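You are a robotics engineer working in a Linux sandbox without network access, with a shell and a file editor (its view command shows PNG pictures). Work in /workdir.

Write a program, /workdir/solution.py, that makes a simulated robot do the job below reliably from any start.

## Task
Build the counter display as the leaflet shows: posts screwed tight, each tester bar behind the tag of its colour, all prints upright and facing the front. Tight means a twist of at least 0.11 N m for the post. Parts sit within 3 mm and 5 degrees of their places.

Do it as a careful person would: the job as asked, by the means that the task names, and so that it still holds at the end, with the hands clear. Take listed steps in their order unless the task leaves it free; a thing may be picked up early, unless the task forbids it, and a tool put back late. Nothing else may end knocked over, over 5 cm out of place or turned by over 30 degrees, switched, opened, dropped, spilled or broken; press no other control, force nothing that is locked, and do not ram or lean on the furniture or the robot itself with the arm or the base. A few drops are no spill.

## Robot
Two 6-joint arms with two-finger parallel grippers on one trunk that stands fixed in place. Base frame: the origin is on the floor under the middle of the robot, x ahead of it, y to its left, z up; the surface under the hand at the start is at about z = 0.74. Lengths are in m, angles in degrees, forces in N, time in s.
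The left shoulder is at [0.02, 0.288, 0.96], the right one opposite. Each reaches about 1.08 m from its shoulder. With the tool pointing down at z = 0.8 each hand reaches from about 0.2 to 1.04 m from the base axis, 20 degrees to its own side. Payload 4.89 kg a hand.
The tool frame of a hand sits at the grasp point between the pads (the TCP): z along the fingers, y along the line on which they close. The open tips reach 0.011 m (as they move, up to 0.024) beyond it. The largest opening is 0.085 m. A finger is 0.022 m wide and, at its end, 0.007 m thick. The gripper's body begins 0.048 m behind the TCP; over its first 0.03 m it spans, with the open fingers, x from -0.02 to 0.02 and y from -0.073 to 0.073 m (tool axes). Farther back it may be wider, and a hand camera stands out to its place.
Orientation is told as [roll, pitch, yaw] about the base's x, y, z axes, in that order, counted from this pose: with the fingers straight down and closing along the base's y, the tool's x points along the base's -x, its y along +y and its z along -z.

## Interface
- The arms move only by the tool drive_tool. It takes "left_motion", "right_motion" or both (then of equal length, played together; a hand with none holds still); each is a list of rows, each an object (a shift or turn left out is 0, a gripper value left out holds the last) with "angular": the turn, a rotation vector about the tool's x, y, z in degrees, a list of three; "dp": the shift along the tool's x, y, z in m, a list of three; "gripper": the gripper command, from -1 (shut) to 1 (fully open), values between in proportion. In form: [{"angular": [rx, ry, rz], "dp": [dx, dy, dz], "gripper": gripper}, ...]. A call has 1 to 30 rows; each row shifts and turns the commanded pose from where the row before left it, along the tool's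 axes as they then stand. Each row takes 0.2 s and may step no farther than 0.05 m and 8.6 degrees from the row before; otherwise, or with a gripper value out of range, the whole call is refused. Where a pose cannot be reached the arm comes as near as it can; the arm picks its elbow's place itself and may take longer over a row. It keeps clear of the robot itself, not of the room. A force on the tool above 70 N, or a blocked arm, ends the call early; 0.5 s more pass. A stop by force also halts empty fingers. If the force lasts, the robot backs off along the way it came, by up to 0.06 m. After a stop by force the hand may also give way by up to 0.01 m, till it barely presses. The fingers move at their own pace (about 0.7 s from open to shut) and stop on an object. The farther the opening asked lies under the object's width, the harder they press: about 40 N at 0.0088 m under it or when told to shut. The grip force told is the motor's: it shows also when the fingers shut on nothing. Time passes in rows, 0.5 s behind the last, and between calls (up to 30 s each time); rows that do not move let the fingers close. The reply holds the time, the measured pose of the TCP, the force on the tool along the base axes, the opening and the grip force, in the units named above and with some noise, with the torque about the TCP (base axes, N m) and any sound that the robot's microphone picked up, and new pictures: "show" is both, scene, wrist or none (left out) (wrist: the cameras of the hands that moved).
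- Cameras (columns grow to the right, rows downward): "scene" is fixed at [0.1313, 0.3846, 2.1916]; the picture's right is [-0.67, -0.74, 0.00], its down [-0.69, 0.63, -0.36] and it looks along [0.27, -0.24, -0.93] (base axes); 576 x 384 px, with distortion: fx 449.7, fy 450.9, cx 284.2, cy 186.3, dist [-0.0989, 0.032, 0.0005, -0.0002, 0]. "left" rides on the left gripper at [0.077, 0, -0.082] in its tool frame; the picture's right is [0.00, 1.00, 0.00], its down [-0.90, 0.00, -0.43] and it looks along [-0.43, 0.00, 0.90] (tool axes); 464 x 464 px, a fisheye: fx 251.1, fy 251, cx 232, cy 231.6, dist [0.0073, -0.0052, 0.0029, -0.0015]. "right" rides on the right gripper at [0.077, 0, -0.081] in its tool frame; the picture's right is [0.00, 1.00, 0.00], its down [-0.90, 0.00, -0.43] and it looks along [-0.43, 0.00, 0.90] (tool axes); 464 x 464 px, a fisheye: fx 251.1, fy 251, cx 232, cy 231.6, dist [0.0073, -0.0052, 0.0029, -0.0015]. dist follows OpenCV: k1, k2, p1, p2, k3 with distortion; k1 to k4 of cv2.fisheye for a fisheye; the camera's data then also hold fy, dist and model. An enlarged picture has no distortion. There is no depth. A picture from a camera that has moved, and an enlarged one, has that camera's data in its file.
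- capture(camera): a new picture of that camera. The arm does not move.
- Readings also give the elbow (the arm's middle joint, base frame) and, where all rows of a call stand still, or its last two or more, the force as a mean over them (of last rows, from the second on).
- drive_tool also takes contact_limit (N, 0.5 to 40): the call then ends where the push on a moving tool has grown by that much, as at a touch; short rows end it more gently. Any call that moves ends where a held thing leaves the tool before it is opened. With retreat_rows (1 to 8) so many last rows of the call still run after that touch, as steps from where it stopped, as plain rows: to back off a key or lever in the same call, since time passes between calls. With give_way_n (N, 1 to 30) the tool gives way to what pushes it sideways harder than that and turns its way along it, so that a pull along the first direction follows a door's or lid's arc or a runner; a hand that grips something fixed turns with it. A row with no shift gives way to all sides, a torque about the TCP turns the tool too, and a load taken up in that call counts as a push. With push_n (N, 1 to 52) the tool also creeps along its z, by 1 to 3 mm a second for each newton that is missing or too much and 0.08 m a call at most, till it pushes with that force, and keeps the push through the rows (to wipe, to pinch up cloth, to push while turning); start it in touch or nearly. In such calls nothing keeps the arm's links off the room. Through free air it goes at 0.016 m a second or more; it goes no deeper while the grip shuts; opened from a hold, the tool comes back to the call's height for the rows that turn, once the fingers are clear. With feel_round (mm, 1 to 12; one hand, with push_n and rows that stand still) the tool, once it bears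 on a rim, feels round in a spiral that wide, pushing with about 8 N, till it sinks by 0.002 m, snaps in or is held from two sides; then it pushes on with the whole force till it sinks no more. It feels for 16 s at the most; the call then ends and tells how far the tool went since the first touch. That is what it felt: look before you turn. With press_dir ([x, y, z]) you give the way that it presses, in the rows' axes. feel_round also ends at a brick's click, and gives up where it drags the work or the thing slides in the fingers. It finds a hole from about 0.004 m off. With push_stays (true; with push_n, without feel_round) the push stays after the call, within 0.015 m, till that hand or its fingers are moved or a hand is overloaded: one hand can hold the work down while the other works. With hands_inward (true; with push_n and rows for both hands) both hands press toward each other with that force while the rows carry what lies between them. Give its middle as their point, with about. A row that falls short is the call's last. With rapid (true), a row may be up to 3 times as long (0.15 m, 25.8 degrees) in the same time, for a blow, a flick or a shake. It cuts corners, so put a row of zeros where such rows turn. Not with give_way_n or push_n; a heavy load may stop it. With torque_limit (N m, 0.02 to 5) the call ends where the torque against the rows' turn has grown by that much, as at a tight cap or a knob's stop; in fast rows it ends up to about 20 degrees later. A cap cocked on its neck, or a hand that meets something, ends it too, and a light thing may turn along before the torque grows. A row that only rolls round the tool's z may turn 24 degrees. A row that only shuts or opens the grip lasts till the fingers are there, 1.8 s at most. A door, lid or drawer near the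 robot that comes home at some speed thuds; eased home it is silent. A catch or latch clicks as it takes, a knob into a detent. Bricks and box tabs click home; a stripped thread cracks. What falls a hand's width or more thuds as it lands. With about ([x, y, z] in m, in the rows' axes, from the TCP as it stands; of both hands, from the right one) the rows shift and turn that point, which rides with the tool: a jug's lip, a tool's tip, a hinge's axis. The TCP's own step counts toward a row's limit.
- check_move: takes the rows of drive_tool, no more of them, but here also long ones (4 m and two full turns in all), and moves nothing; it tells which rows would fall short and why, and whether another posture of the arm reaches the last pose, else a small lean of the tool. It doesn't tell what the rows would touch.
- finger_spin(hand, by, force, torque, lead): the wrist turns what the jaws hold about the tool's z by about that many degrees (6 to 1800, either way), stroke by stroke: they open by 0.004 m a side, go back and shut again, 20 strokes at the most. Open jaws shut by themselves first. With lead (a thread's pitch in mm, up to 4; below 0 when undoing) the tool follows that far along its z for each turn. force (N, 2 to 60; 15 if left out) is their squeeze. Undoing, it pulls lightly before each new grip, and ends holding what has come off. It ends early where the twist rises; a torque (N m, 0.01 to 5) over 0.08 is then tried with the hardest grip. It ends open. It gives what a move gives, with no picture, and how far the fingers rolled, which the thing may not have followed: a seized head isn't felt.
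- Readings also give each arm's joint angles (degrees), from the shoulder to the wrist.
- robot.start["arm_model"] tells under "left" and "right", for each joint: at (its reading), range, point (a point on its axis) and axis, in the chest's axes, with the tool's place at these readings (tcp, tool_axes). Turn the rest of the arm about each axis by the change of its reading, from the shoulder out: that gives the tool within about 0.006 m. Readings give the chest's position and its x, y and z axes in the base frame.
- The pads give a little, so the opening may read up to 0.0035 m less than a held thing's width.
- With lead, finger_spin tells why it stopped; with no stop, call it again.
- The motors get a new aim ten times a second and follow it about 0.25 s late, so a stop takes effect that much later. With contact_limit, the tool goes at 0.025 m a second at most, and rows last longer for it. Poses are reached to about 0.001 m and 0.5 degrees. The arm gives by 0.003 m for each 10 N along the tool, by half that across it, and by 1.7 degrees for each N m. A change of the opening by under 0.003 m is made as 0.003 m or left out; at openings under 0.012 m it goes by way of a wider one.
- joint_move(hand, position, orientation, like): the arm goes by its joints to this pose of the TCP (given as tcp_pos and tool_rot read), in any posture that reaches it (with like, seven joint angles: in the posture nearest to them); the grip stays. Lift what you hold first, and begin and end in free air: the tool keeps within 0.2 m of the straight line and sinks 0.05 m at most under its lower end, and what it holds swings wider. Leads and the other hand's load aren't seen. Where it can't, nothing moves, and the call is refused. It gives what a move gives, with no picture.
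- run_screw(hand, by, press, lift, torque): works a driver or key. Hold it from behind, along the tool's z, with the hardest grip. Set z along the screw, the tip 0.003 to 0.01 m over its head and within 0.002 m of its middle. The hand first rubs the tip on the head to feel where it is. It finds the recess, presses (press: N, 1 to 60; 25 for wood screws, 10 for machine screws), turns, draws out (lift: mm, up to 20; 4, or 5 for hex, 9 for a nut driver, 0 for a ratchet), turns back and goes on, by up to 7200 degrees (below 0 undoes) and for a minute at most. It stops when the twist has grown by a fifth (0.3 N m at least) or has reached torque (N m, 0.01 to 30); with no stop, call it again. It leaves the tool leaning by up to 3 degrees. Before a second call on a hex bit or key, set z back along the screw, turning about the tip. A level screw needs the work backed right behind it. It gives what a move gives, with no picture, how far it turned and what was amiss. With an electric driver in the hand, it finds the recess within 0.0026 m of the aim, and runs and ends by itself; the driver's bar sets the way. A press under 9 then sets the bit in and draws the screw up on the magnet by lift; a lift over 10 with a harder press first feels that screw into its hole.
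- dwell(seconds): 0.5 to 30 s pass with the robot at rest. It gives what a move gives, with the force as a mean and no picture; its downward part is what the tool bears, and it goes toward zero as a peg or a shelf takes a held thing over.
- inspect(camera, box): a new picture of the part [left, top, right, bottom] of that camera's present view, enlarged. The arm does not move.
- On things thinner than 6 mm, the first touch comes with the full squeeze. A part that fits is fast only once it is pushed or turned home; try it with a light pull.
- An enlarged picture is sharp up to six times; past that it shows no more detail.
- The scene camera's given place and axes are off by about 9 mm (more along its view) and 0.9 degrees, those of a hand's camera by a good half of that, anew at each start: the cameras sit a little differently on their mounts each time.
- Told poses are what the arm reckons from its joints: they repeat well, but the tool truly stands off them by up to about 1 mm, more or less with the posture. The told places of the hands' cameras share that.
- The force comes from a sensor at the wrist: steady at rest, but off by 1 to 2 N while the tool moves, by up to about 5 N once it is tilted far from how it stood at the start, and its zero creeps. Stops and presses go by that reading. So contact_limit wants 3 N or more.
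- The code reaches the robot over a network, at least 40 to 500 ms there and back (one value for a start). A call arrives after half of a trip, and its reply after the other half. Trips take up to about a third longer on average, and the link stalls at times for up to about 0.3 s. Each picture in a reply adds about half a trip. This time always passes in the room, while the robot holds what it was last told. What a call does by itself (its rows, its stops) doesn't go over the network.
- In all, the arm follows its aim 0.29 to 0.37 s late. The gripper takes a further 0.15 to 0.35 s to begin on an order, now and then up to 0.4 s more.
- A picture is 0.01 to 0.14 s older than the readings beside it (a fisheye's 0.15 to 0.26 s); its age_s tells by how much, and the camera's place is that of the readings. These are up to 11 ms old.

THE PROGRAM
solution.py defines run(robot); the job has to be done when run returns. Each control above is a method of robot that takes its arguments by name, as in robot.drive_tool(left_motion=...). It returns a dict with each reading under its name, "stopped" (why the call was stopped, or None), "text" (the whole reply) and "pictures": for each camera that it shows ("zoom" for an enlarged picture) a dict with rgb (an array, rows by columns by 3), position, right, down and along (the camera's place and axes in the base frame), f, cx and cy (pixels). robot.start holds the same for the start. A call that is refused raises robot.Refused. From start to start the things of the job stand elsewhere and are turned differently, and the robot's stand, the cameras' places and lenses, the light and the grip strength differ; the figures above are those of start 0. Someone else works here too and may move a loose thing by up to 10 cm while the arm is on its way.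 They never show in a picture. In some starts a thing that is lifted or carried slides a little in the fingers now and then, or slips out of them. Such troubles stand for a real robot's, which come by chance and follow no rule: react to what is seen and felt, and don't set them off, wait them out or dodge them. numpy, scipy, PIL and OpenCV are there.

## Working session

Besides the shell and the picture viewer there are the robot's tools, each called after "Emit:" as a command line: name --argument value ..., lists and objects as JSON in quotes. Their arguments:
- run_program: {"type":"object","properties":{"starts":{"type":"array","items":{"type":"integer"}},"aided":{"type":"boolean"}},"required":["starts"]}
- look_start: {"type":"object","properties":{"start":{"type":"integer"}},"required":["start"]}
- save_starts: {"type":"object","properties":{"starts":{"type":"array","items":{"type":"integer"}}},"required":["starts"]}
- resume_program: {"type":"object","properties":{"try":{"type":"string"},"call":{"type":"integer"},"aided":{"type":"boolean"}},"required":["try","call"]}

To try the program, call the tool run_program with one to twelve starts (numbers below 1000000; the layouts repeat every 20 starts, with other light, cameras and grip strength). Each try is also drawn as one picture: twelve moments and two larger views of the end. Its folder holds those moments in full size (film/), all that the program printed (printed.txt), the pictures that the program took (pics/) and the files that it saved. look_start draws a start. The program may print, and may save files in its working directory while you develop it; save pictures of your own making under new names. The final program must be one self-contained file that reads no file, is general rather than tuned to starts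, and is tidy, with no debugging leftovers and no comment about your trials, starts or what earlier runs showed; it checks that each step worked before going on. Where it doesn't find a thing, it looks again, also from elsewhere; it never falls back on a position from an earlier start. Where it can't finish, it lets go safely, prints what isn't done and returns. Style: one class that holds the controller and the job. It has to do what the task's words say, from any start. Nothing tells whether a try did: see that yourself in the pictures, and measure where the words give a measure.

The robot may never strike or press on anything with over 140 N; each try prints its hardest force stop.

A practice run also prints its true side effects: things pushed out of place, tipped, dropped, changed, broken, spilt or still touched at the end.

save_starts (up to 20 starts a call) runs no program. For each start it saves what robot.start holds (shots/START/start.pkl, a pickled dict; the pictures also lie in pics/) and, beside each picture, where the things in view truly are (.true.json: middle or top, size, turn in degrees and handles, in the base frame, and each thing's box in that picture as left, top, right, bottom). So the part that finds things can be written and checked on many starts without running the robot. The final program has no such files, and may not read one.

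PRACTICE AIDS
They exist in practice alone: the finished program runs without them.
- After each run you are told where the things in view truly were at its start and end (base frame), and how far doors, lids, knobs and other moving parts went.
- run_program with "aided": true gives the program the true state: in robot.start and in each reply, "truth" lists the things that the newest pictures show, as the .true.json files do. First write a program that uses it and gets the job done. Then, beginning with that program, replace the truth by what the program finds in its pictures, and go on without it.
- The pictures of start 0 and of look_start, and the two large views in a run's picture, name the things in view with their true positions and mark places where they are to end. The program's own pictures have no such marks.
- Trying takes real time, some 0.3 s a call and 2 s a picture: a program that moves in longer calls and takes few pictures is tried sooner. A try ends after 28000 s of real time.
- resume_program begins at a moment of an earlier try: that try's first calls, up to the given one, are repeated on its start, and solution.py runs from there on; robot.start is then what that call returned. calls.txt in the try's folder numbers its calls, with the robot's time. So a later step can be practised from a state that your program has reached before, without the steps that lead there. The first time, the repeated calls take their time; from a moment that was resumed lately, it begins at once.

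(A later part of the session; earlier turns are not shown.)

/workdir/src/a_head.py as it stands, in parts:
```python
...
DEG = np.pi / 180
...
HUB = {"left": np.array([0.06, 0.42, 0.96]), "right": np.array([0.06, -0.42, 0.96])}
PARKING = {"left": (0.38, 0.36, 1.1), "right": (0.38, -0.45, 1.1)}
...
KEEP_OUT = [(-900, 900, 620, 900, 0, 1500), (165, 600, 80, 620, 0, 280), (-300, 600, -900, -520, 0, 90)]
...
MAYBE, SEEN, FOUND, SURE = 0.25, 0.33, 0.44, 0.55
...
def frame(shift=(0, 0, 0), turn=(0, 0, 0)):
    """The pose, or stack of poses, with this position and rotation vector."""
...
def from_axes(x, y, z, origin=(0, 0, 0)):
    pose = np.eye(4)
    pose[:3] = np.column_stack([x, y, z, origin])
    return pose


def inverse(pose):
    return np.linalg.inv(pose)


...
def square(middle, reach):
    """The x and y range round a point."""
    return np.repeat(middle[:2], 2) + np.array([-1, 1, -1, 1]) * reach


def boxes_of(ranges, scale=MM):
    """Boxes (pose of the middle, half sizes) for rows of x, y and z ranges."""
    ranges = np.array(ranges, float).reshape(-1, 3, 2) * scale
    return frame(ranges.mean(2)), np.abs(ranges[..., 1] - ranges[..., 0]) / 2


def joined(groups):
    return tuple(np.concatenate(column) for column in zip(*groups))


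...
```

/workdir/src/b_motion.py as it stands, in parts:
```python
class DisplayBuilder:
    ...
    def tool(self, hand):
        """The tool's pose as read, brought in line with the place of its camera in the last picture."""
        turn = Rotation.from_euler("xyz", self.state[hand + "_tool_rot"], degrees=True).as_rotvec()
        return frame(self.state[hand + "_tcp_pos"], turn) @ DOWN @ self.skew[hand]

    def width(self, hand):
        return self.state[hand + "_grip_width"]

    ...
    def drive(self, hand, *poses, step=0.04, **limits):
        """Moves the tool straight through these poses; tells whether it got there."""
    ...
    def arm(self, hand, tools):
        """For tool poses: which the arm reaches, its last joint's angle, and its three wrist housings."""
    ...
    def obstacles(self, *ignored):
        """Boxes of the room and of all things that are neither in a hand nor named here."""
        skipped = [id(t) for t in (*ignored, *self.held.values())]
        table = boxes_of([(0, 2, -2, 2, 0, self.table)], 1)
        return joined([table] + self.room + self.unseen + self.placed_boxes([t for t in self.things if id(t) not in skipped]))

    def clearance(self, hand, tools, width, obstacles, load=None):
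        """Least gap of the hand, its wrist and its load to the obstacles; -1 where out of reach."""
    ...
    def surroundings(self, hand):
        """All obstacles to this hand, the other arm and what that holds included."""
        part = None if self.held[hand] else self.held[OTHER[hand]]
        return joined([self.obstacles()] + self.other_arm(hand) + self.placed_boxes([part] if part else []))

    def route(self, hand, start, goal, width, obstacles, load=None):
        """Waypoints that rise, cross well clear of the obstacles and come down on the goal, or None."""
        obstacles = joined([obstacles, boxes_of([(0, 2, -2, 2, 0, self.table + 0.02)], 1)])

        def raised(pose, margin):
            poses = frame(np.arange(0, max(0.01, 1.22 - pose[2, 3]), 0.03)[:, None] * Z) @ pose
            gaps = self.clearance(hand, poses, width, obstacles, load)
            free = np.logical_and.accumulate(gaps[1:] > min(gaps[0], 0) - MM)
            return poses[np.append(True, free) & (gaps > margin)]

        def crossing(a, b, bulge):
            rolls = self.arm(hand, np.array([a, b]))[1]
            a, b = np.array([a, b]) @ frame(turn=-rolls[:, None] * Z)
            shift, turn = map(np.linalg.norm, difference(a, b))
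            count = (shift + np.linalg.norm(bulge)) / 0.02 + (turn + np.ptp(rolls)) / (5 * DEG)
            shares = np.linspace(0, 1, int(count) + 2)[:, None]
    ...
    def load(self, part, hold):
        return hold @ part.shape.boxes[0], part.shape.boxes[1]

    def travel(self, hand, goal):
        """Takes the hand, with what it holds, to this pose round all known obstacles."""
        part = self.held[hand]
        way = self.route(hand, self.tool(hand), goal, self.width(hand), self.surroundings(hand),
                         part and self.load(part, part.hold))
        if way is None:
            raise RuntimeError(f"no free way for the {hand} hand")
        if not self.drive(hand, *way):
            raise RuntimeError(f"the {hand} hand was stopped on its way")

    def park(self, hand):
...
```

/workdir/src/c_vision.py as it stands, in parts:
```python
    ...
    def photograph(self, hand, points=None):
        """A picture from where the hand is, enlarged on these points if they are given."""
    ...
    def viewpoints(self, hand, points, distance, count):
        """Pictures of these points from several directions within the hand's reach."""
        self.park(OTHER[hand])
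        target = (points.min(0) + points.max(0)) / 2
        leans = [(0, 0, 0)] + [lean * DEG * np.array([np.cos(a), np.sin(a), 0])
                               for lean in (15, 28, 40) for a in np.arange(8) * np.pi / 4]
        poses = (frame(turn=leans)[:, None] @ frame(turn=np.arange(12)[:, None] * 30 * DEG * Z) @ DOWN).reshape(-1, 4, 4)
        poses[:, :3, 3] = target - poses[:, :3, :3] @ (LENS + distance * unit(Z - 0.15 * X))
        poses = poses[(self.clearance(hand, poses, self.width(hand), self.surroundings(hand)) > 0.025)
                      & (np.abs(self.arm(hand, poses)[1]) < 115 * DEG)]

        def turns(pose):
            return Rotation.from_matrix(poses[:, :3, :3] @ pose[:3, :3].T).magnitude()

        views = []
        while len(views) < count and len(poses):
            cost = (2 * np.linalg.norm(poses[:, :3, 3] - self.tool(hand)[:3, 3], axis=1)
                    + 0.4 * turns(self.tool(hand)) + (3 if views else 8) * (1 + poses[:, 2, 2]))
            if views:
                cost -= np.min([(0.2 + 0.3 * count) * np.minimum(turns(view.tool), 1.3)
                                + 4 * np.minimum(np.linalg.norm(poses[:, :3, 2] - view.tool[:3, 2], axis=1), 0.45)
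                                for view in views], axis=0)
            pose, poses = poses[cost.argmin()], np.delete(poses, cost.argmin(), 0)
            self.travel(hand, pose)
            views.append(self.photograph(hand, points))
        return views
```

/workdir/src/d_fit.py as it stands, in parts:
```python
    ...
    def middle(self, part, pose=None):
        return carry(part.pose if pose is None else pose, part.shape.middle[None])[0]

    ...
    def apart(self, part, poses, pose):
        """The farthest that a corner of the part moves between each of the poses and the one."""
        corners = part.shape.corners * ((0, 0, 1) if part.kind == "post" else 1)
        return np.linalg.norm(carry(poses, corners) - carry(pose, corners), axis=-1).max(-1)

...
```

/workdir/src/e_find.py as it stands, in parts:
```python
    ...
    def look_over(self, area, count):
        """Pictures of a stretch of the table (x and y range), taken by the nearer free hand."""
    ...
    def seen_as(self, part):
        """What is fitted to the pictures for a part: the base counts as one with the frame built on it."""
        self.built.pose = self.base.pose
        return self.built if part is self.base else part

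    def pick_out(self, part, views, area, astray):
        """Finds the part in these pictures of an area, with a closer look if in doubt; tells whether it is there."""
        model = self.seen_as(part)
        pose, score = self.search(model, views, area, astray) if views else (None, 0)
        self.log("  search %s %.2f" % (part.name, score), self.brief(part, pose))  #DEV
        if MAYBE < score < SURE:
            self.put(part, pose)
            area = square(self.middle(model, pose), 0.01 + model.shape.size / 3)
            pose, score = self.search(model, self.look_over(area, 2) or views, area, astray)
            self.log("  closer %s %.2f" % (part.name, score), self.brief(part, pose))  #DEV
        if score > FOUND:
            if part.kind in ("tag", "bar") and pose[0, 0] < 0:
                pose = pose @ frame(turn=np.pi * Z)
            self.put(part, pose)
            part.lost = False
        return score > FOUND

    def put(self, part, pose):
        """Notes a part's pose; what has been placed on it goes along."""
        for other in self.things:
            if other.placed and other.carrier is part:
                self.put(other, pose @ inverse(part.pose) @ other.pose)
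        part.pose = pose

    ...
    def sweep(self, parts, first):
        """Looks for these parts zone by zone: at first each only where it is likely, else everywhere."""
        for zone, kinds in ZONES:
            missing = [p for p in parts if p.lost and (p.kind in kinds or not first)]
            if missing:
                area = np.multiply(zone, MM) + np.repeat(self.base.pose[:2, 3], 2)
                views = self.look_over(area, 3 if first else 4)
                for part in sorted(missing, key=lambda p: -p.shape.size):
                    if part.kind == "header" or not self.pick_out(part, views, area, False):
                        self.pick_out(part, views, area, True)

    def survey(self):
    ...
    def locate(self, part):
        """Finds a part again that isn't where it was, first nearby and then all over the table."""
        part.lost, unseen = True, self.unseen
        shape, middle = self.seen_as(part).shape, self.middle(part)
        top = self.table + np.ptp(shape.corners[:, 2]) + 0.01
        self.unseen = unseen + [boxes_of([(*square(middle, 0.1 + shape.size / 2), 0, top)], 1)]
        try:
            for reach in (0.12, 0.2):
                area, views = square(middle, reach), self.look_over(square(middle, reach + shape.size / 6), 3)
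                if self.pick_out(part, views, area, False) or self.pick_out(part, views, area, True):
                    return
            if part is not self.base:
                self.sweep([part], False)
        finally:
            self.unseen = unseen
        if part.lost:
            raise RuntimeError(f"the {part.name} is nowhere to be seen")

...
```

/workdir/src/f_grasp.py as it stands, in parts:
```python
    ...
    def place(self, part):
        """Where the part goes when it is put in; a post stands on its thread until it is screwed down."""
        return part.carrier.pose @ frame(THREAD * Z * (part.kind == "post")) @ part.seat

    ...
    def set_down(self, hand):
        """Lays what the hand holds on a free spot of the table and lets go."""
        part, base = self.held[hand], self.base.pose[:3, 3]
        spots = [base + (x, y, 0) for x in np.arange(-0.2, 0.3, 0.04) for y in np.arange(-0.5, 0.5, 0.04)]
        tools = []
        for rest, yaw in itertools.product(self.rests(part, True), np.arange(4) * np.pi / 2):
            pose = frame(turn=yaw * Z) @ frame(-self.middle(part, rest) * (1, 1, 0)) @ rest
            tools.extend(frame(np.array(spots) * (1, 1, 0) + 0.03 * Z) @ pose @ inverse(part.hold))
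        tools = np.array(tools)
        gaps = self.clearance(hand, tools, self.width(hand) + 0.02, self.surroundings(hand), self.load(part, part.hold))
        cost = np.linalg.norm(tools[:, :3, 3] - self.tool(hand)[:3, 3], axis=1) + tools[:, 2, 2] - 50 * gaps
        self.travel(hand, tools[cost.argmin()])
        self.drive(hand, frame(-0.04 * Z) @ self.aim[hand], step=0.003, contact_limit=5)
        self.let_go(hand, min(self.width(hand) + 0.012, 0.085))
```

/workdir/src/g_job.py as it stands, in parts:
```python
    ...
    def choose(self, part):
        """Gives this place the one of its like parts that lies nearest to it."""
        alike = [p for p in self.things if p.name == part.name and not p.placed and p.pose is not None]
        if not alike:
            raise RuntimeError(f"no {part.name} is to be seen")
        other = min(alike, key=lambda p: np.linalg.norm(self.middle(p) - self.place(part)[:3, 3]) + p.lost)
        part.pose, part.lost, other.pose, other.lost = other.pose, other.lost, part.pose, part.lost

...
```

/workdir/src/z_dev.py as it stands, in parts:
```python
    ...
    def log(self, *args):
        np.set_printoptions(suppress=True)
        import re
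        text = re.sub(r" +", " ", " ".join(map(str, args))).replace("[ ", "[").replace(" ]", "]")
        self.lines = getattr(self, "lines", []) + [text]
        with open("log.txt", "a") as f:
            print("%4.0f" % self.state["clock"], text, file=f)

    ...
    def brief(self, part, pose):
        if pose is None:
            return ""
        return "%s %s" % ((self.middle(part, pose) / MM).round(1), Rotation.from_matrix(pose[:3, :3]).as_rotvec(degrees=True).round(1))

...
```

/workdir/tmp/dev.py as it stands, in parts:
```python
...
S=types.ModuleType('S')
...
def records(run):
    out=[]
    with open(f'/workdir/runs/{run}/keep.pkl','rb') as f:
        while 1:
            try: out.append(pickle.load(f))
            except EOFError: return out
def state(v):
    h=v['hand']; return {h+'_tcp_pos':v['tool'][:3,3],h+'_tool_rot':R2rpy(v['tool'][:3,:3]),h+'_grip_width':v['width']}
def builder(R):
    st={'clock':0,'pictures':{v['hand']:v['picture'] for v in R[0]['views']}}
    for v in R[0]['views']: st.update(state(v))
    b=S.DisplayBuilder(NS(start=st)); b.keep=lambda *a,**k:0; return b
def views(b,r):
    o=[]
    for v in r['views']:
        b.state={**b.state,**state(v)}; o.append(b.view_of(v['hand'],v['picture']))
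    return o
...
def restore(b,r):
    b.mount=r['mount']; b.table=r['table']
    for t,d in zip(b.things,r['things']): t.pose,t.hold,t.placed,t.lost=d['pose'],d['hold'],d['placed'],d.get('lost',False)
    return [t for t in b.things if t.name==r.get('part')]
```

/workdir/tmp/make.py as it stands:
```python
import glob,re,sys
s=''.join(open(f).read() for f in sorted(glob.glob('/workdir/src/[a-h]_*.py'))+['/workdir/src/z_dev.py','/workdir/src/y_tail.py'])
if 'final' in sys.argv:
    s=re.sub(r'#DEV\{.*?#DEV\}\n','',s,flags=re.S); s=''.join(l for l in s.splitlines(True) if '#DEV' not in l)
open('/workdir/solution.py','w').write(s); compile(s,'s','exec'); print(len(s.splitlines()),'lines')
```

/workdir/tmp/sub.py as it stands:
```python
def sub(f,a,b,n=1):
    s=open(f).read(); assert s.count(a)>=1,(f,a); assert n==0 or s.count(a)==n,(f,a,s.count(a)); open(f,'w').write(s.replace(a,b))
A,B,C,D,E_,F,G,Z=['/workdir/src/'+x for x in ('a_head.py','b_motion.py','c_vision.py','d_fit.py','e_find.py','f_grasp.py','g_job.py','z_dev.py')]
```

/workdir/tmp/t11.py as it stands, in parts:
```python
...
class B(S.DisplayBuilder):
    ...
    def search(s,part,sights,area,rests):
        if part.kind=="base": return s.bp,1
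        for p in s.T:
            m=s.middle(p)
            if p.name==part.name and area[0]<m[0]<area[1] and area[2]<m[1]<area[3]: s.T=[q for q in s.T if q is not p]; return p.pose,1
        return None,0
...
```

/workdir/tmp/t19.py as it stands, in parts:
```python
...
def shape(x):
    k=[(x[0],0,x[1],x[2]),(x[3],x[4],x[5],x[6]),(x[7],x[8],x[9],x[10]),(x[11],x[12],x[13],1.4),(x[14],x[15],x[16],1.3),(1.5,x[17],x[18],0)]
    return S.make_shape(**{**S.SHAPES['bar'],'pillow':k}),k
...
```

View /workdir/tmp/a.png

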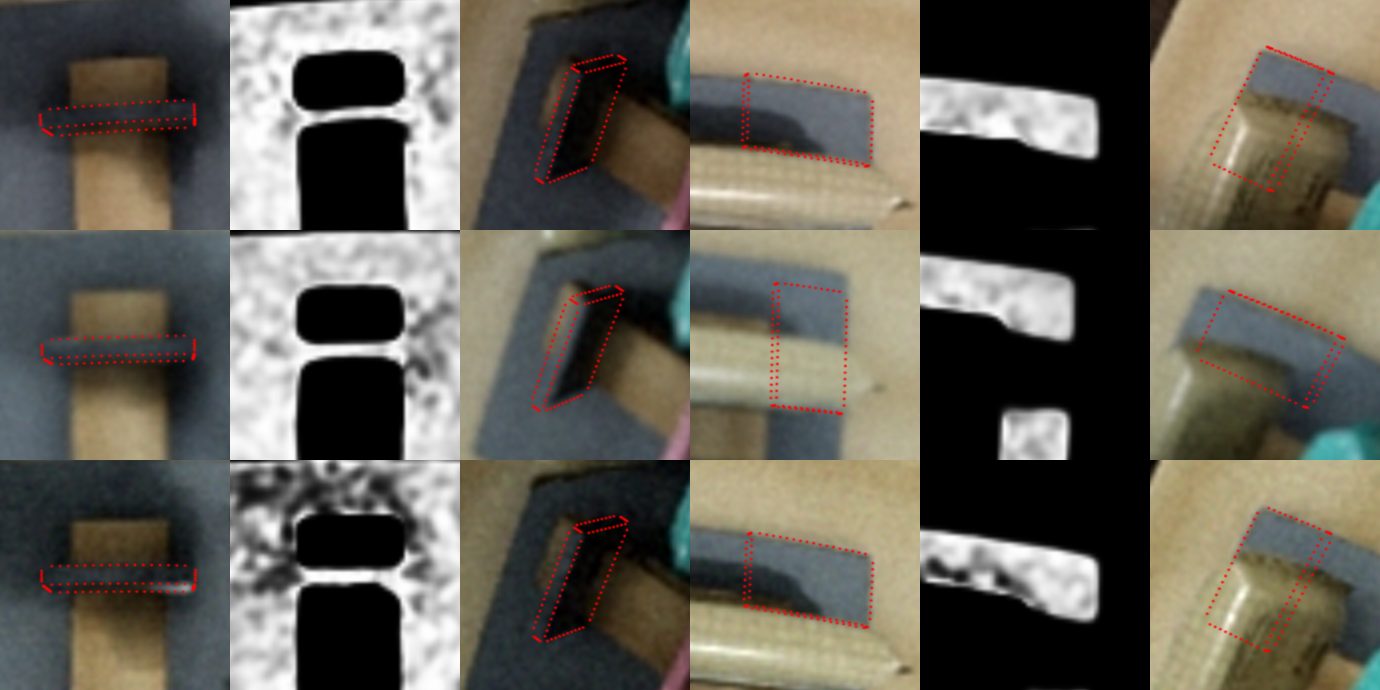

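```bash
cd /workdir; cat > tmp/stat.py <<'EOF'
import sys,re,glob,collections,numpy as np
D=collections.defaultdict(list)
for pat in sys.argv[1:]:
  for f in sorted(glob.glob(f'/workdir/runs/{pat}*/log.txt')):
    for l in open(f):
        m=re.match(r'\s*\d+\s+(search|closer|follow|hold|seated) ([a-z ]+) (-?\d\.\d\d)',l)
        if m: D[m[2],m[1]].append(float(m[3]))
for n in sorted({k[0] for k in D}):
    print('%-13s'%n,*['%s %s'%(w,'/'.join('%d'%(100*v) for v in np.percentile(D[n,w],[0,25,50,100]))) for w in ('search','closer','follow','hold','seated') if D.get((n,w))])
EOF
mv tmp/stat.py tmp/stats.py; python tmp/stats.py 021; cat runs/021_start65/log.txt | cut -c1-140; cat runs/021_start65/calls.txt | tail -8 | cut -c1-200
```

```text
base          follow 43/59/64/74
charcoal bar  search 43/44/47/50 closer 42/44/44/52 follow 45/46/51/57 hold 32/36/39/47 seated 51/51/56/62
charcoal tag  search 23/30/40/52 closer 26/34/45/66 follow 47/56/57/61 hold 49/52/55/61 seated 60/60/61/68
cheek         search 44/49/54/61 closer 59/59/60/66 follow 56/60/63/66 hold 50/52/54/63 seated 62/64/67/70
header        search 62/64/64/68 follow 56/56/68/70 hold 27/28/28/43 seated 44/47/55/63
mint bar      search 63/70/70/73 follow 50/53/57/69 hold 33/36/42/56 seated 59/61/63/71
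mint tag      search 55/59/59/63 closer 55/55/55/55 follow 78/78/81/85 hold 48/50/51/56 seated 70/70/76/83
oat bar       search 28/35/52/55 closer 47/49/51/62 follow 22/47/54/56 hold 37/37/37/55 seated 60/61/63/72
oat tag       search 46/46/49/54 closer 46/46/50/53 follow 74/74/76/80 hold 47/51/51/56 seated 60/67/70/80
post          search 51/59/66/75 closer 51/51/52/53 follow 59/61/64/72 hold 52/60/64/67 seated 48/59/61/67
rose bar      search 37/60/65/69 closer 50/50/50/50 follow 55/56/62/65 hold 30/32/37/62 seated 63/63/64/69
rose tag      search 55/56/56/61 follow 75/78/80/84 hold 41/44/46/52 seated 65/76/81/83
shelf         search 68/70/74/79 follow 48/59/62/78 hold 61/65/68/70 seated 65/67/69/74
   0  base 0.70 [750.3 -16. 751.4] [0. -0. -0.4]
  30  calibrated left [1.45 -0.64 -0.7 0.73 0.4 -0.39 -0.37 -0.21 0.84 0. 0. 0.11] 0.181 [0.7429 -0.0203 0.7401]
  58  calibrated right [-0.81 0.18 1.93 -0.39 -0.02 0.3 0.05 0.04 0.4 0. 0. 0.02] 0.16 [0.744 -0.0195 0.7421]
17 58.0 s drive_tool
18 58.2 s inspect
19 60.6 s drive_tool
20 66.5 s drive_tool
21 71.2 s drive_tool
22 71.3 s capture
23 75.6 s drive_tool
24 75.7 s capture
```

```bash
cd /workdir/tmp; ls ../runs/021_start65/pics | tail -4; cat > t21.py <<'EOF'
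from dev import *
import json
R=records('021_start65'); b=builder(R); restore(b,R[-1])
b.base.pose=S.frame([.744,-.0195,.7421]); b.table=.7421; origin=b.base.pose
b.wall = origin[1, 3] + S.KEEP_OUT[0][2] * S.MM
keep_out, unseen = S.boxes_of(S.KEEP_OUT), S.boxes_of([(-400, 400, -600, 600, 0, 110), (-400, 400, -600, -300, 0, 220)])
b.room.append((origin @ keep_out[0], keep_out[1])); b.unseen = [(origin @ unseen[0], unseen[1])]
j=json.load(open(sorted(glob.glob('../runs/021_start65/pics/*left.json'))[-1]))
first=b.first_view['left']; tool=S.from_axes(*(j[k] for k in ('right','down','along','position')))@S.inverse(first.told)@first.tool
b.state={**b.state,**state(dict(hand='right',tool=S.frame(S.PARKING['right'])@S.DOWN,width=.085))}
print(tool); g,roll,h=b.arm('left',tool[None]); print(g,np.degrees(roll),h,np.linalg.norm(h[0,2]-S.HUB['left']),b.wall)
P=S.frame(np.arange(0,.2,.03)[:,None]*S.Z)@tool; print(b.clearance('left',P,.085,b.surroundings('left')))
print(b.route('left',tool,S.frame(S.PARKING['left'])@S.DOWN,.085,b.surroundings('left')))
EOF
python t21.py
```

```text
030_left.json
030_left.png
033_left.json
033_left.png
[[-0.53 -0.78 -0.33  0.8 ]
 [-0.84  0.42  0.33  0.27]
 [-0.12  0.45 -0.88  1.01]
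 [ 0.    0.    0.    1.  ]]
[False] [-69.94] [[[0.88 0.19 1.22]
  [0.79 0.2  1.26]
  [0.8  0.33 1.26]]] 0.8051207620325646 0.6005
[-1. -1. -1. -1. -1. -1. -1.]
None
```

```bash
cd /workdir/tmp; cat > e3.py <<'EOF'
from sub import *
sub(B,"""        obstacles = joined([obstacles, boxes_of([(0, 2, -2, 2, 0, self.table + 0.02)], 1)])

        def raised""","""        obstacles = joined([obstacles, boxes_of([(0, 2, -2, 2, 0, self.table + 0.02)], 1)])
        nudges = np.linspace(0, 1, 300)[:, None] * self.random.normal(size=(2, 300, 3))
        nearby = start @ frame(0.01 * nudges[0], 3 * DEG * nudges[1])
        start = nearby[self.arm(hand, nearby)[0].argmax()]

        def raised""")
sub(B,"""    def travel(self, hand, goal):
        \"\"\"Takes the hand, with what it holds, to this pose round all known obstacles.\"\"\"
        part = self.held[hand]
        way = self.route(hand, self.tool(hand), goal, self.width(hand), self.surroundings(hand),
                         part and self.load(part, part.hold))
        if way is None:
            raise RuntimeError(f"no free way for the {hand} hand")
        if not self.drive(hand, *way):
            raise RuntimeError(f"the {hand} hand was stopped on its way")
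""","""    def travel(self, hand, *goals):
        \"\"\"Takes the hand, with what it holds, round all known obstacles to the first of these poses with a free way.\"\"\"
        part = self.held[hand]
        for goal in goals:
            way = self.route(hand, self.tool(hand), goal, self.width(hand), self.surroundings(hand),
                             part and self.load(part, part.hold))
            if way:
                if self.drive(hand, *way):
                    return
                raise RuntimeError(f"the {hand} hand was stopped on its way")
        raise RuntimeError(f"no free way for the {hand} hand")
""")
sub(C,"""            pose, poses = poses[cost.argmin()], np.delete(poses, cost.argmin(), 0)
            self.travel(hand, pose)
            views.append(self.photograph(hand, points))
""","""            self.travel(hand, *poses[cost.argsort()[:40:5]])
            views.append(self.photograph(hand, points))
            poses = poses[turns(self.tool(hand)) > 5 * DEG]
""")
sub(F,"""        self.travel(hand, tools[cost.argmin()])
""","""        self.travel(hand, *tools[cost.argsort()[:40:5]])
""")
EOF
python e3.py; python t21.py | tail -3
```

```text
       [ 0.  ,  1.  ,  0.  ,  0.36],
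       [ 0.  ,  0.  , -1.  ,  1.1 ],
       [ 0.  ,  0.  ,  0.  ,  1.  ]])]
```

```bash
cd /workdir/tmp; cat > e4.py <<'EOF'
from sub import *
s=open(E_).read()
a=s.index("    def pick_out"); b=s.index("    def put(self")
s=s[:a]+'''    def pick_out(self, part, views, area):
        """Finds the part in pictures of an area: by its fellows, in any stand or astray. Tells whether it is there."""
        model, best, examined = self.seen_as(part), (None, FOUND), []
        searches = [(area, False)] * (part.kind != "header") + [(area, True)]
        fellows = np.array([self.middle(p) for p in self.things if p.kind == part.kind and not (p.lost or p.placed)])
        if len(fellows) > 1:
            searches.insert(0, (np.ravel([fellows.min(0)[:2] - 0.07, fellows.max(0)[:2] + 0.07], "F"), False))
        for where, astray in searches if views else ():
            pose, score = self.search(model, views, where, astray)
            self.log("  search %s %.2f" % (part.name, score), self.brief(part, pose))  #DEV
            if score < MAYBE or any(self.apart(model, pose, other) < 0.005 for other in examined):
                continue
            examined.append(pose)
            if score < SURE:
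                where = square(self.middle(model, pose), 0.01 + model.shape.size / 3)
                pose, score = self.search(model, self.look_over(where, 2) or views, where, astray)
                self.log("  closer %s %.2f" % (part.name, score), self.brief(part, pose))  #DEV
            best = max(best, (pose, score + 0.06 * (not astray)), key=lambda fit: fit[1])
            if best[1] > SURE:
                break
        if best[0] is not None:
            self.put(part, best[0] @ frame(turn=np.pi * Z * (part.kind in ("tag", "bar") and best[0][0, 0] < 0)))
            part.lost = False
        return not part.lost

'''+s[b:]
open(E_,'w').write(s)
sub(E_,"""                    if part.kind == "header" or not self.pick_out(part, views, area, False):
                        self.pick_out(part, views, area, True)
""","""                    self.pick_out(part, views, area)
""")
sub(E_,"""                area, views = square(middle, reach), self.look_over(square(middle, reach + shape.size / 6), 3)
                if self.pick_out(part, views, area, False) or self.pick_out(part, views, area, True):
""","""                if self.pick_out(part, self.look_over(square(middle, reach + shape.size / 6), 3), square(middle, reach)):
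""")
EOF
python e4.py; cd ..; python tmp/make.py; cd tmp; python t11.py 5 8 0
```

```text
1460 lines
5 [ 0.74 -0.02] 193 2073 8 mint bar:r0.6/0 rose bar:r0.6/0 header:r1.6/30
8 [0.69 0.08] 204 2263 8 post:r0.6/14 header:r10.6/90 HANDOVER
0 [0.59 0.03] 195 2087 7 shelf:l0.6/0
```

```bash
cd /workdir/tmp; cat > e5.py <<'EOF'
from sub import *
sub(G,"""        alike = [p for p in self.things if p.name == part.name and not p.placed and p.pose is not None]
        if not alike:
            raise RuntimeError(f"no {part.name} is to be seen")
        other = min(alike, key=lambda p: np.linalg.norm(self.middle(p) - self.place(part)[:3, 3]) + p.lost)
""","""        alike = [p for p in self.things if p.name == part.name and not (p.placed or p.lost)]
        other = min(alike, key=lambda p: np.linalg.norm(self.middle(p) - self.place(part)[:3, 3]), default=part)
""")
sub(E_,"""        part.lost, unseen = True, self.unseen
        shape, middle = self.seen_as(part).shape, self.middle(part)
""","""        part.lost, unseen = True, self.unseen
        shape, middle = self.seen_as(part).shape, self.middle(self.base if part.pose is None else part)
""")
EOF
python e5.py; cd ..; python tmp/make.py
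```

```text
1458 lines
```

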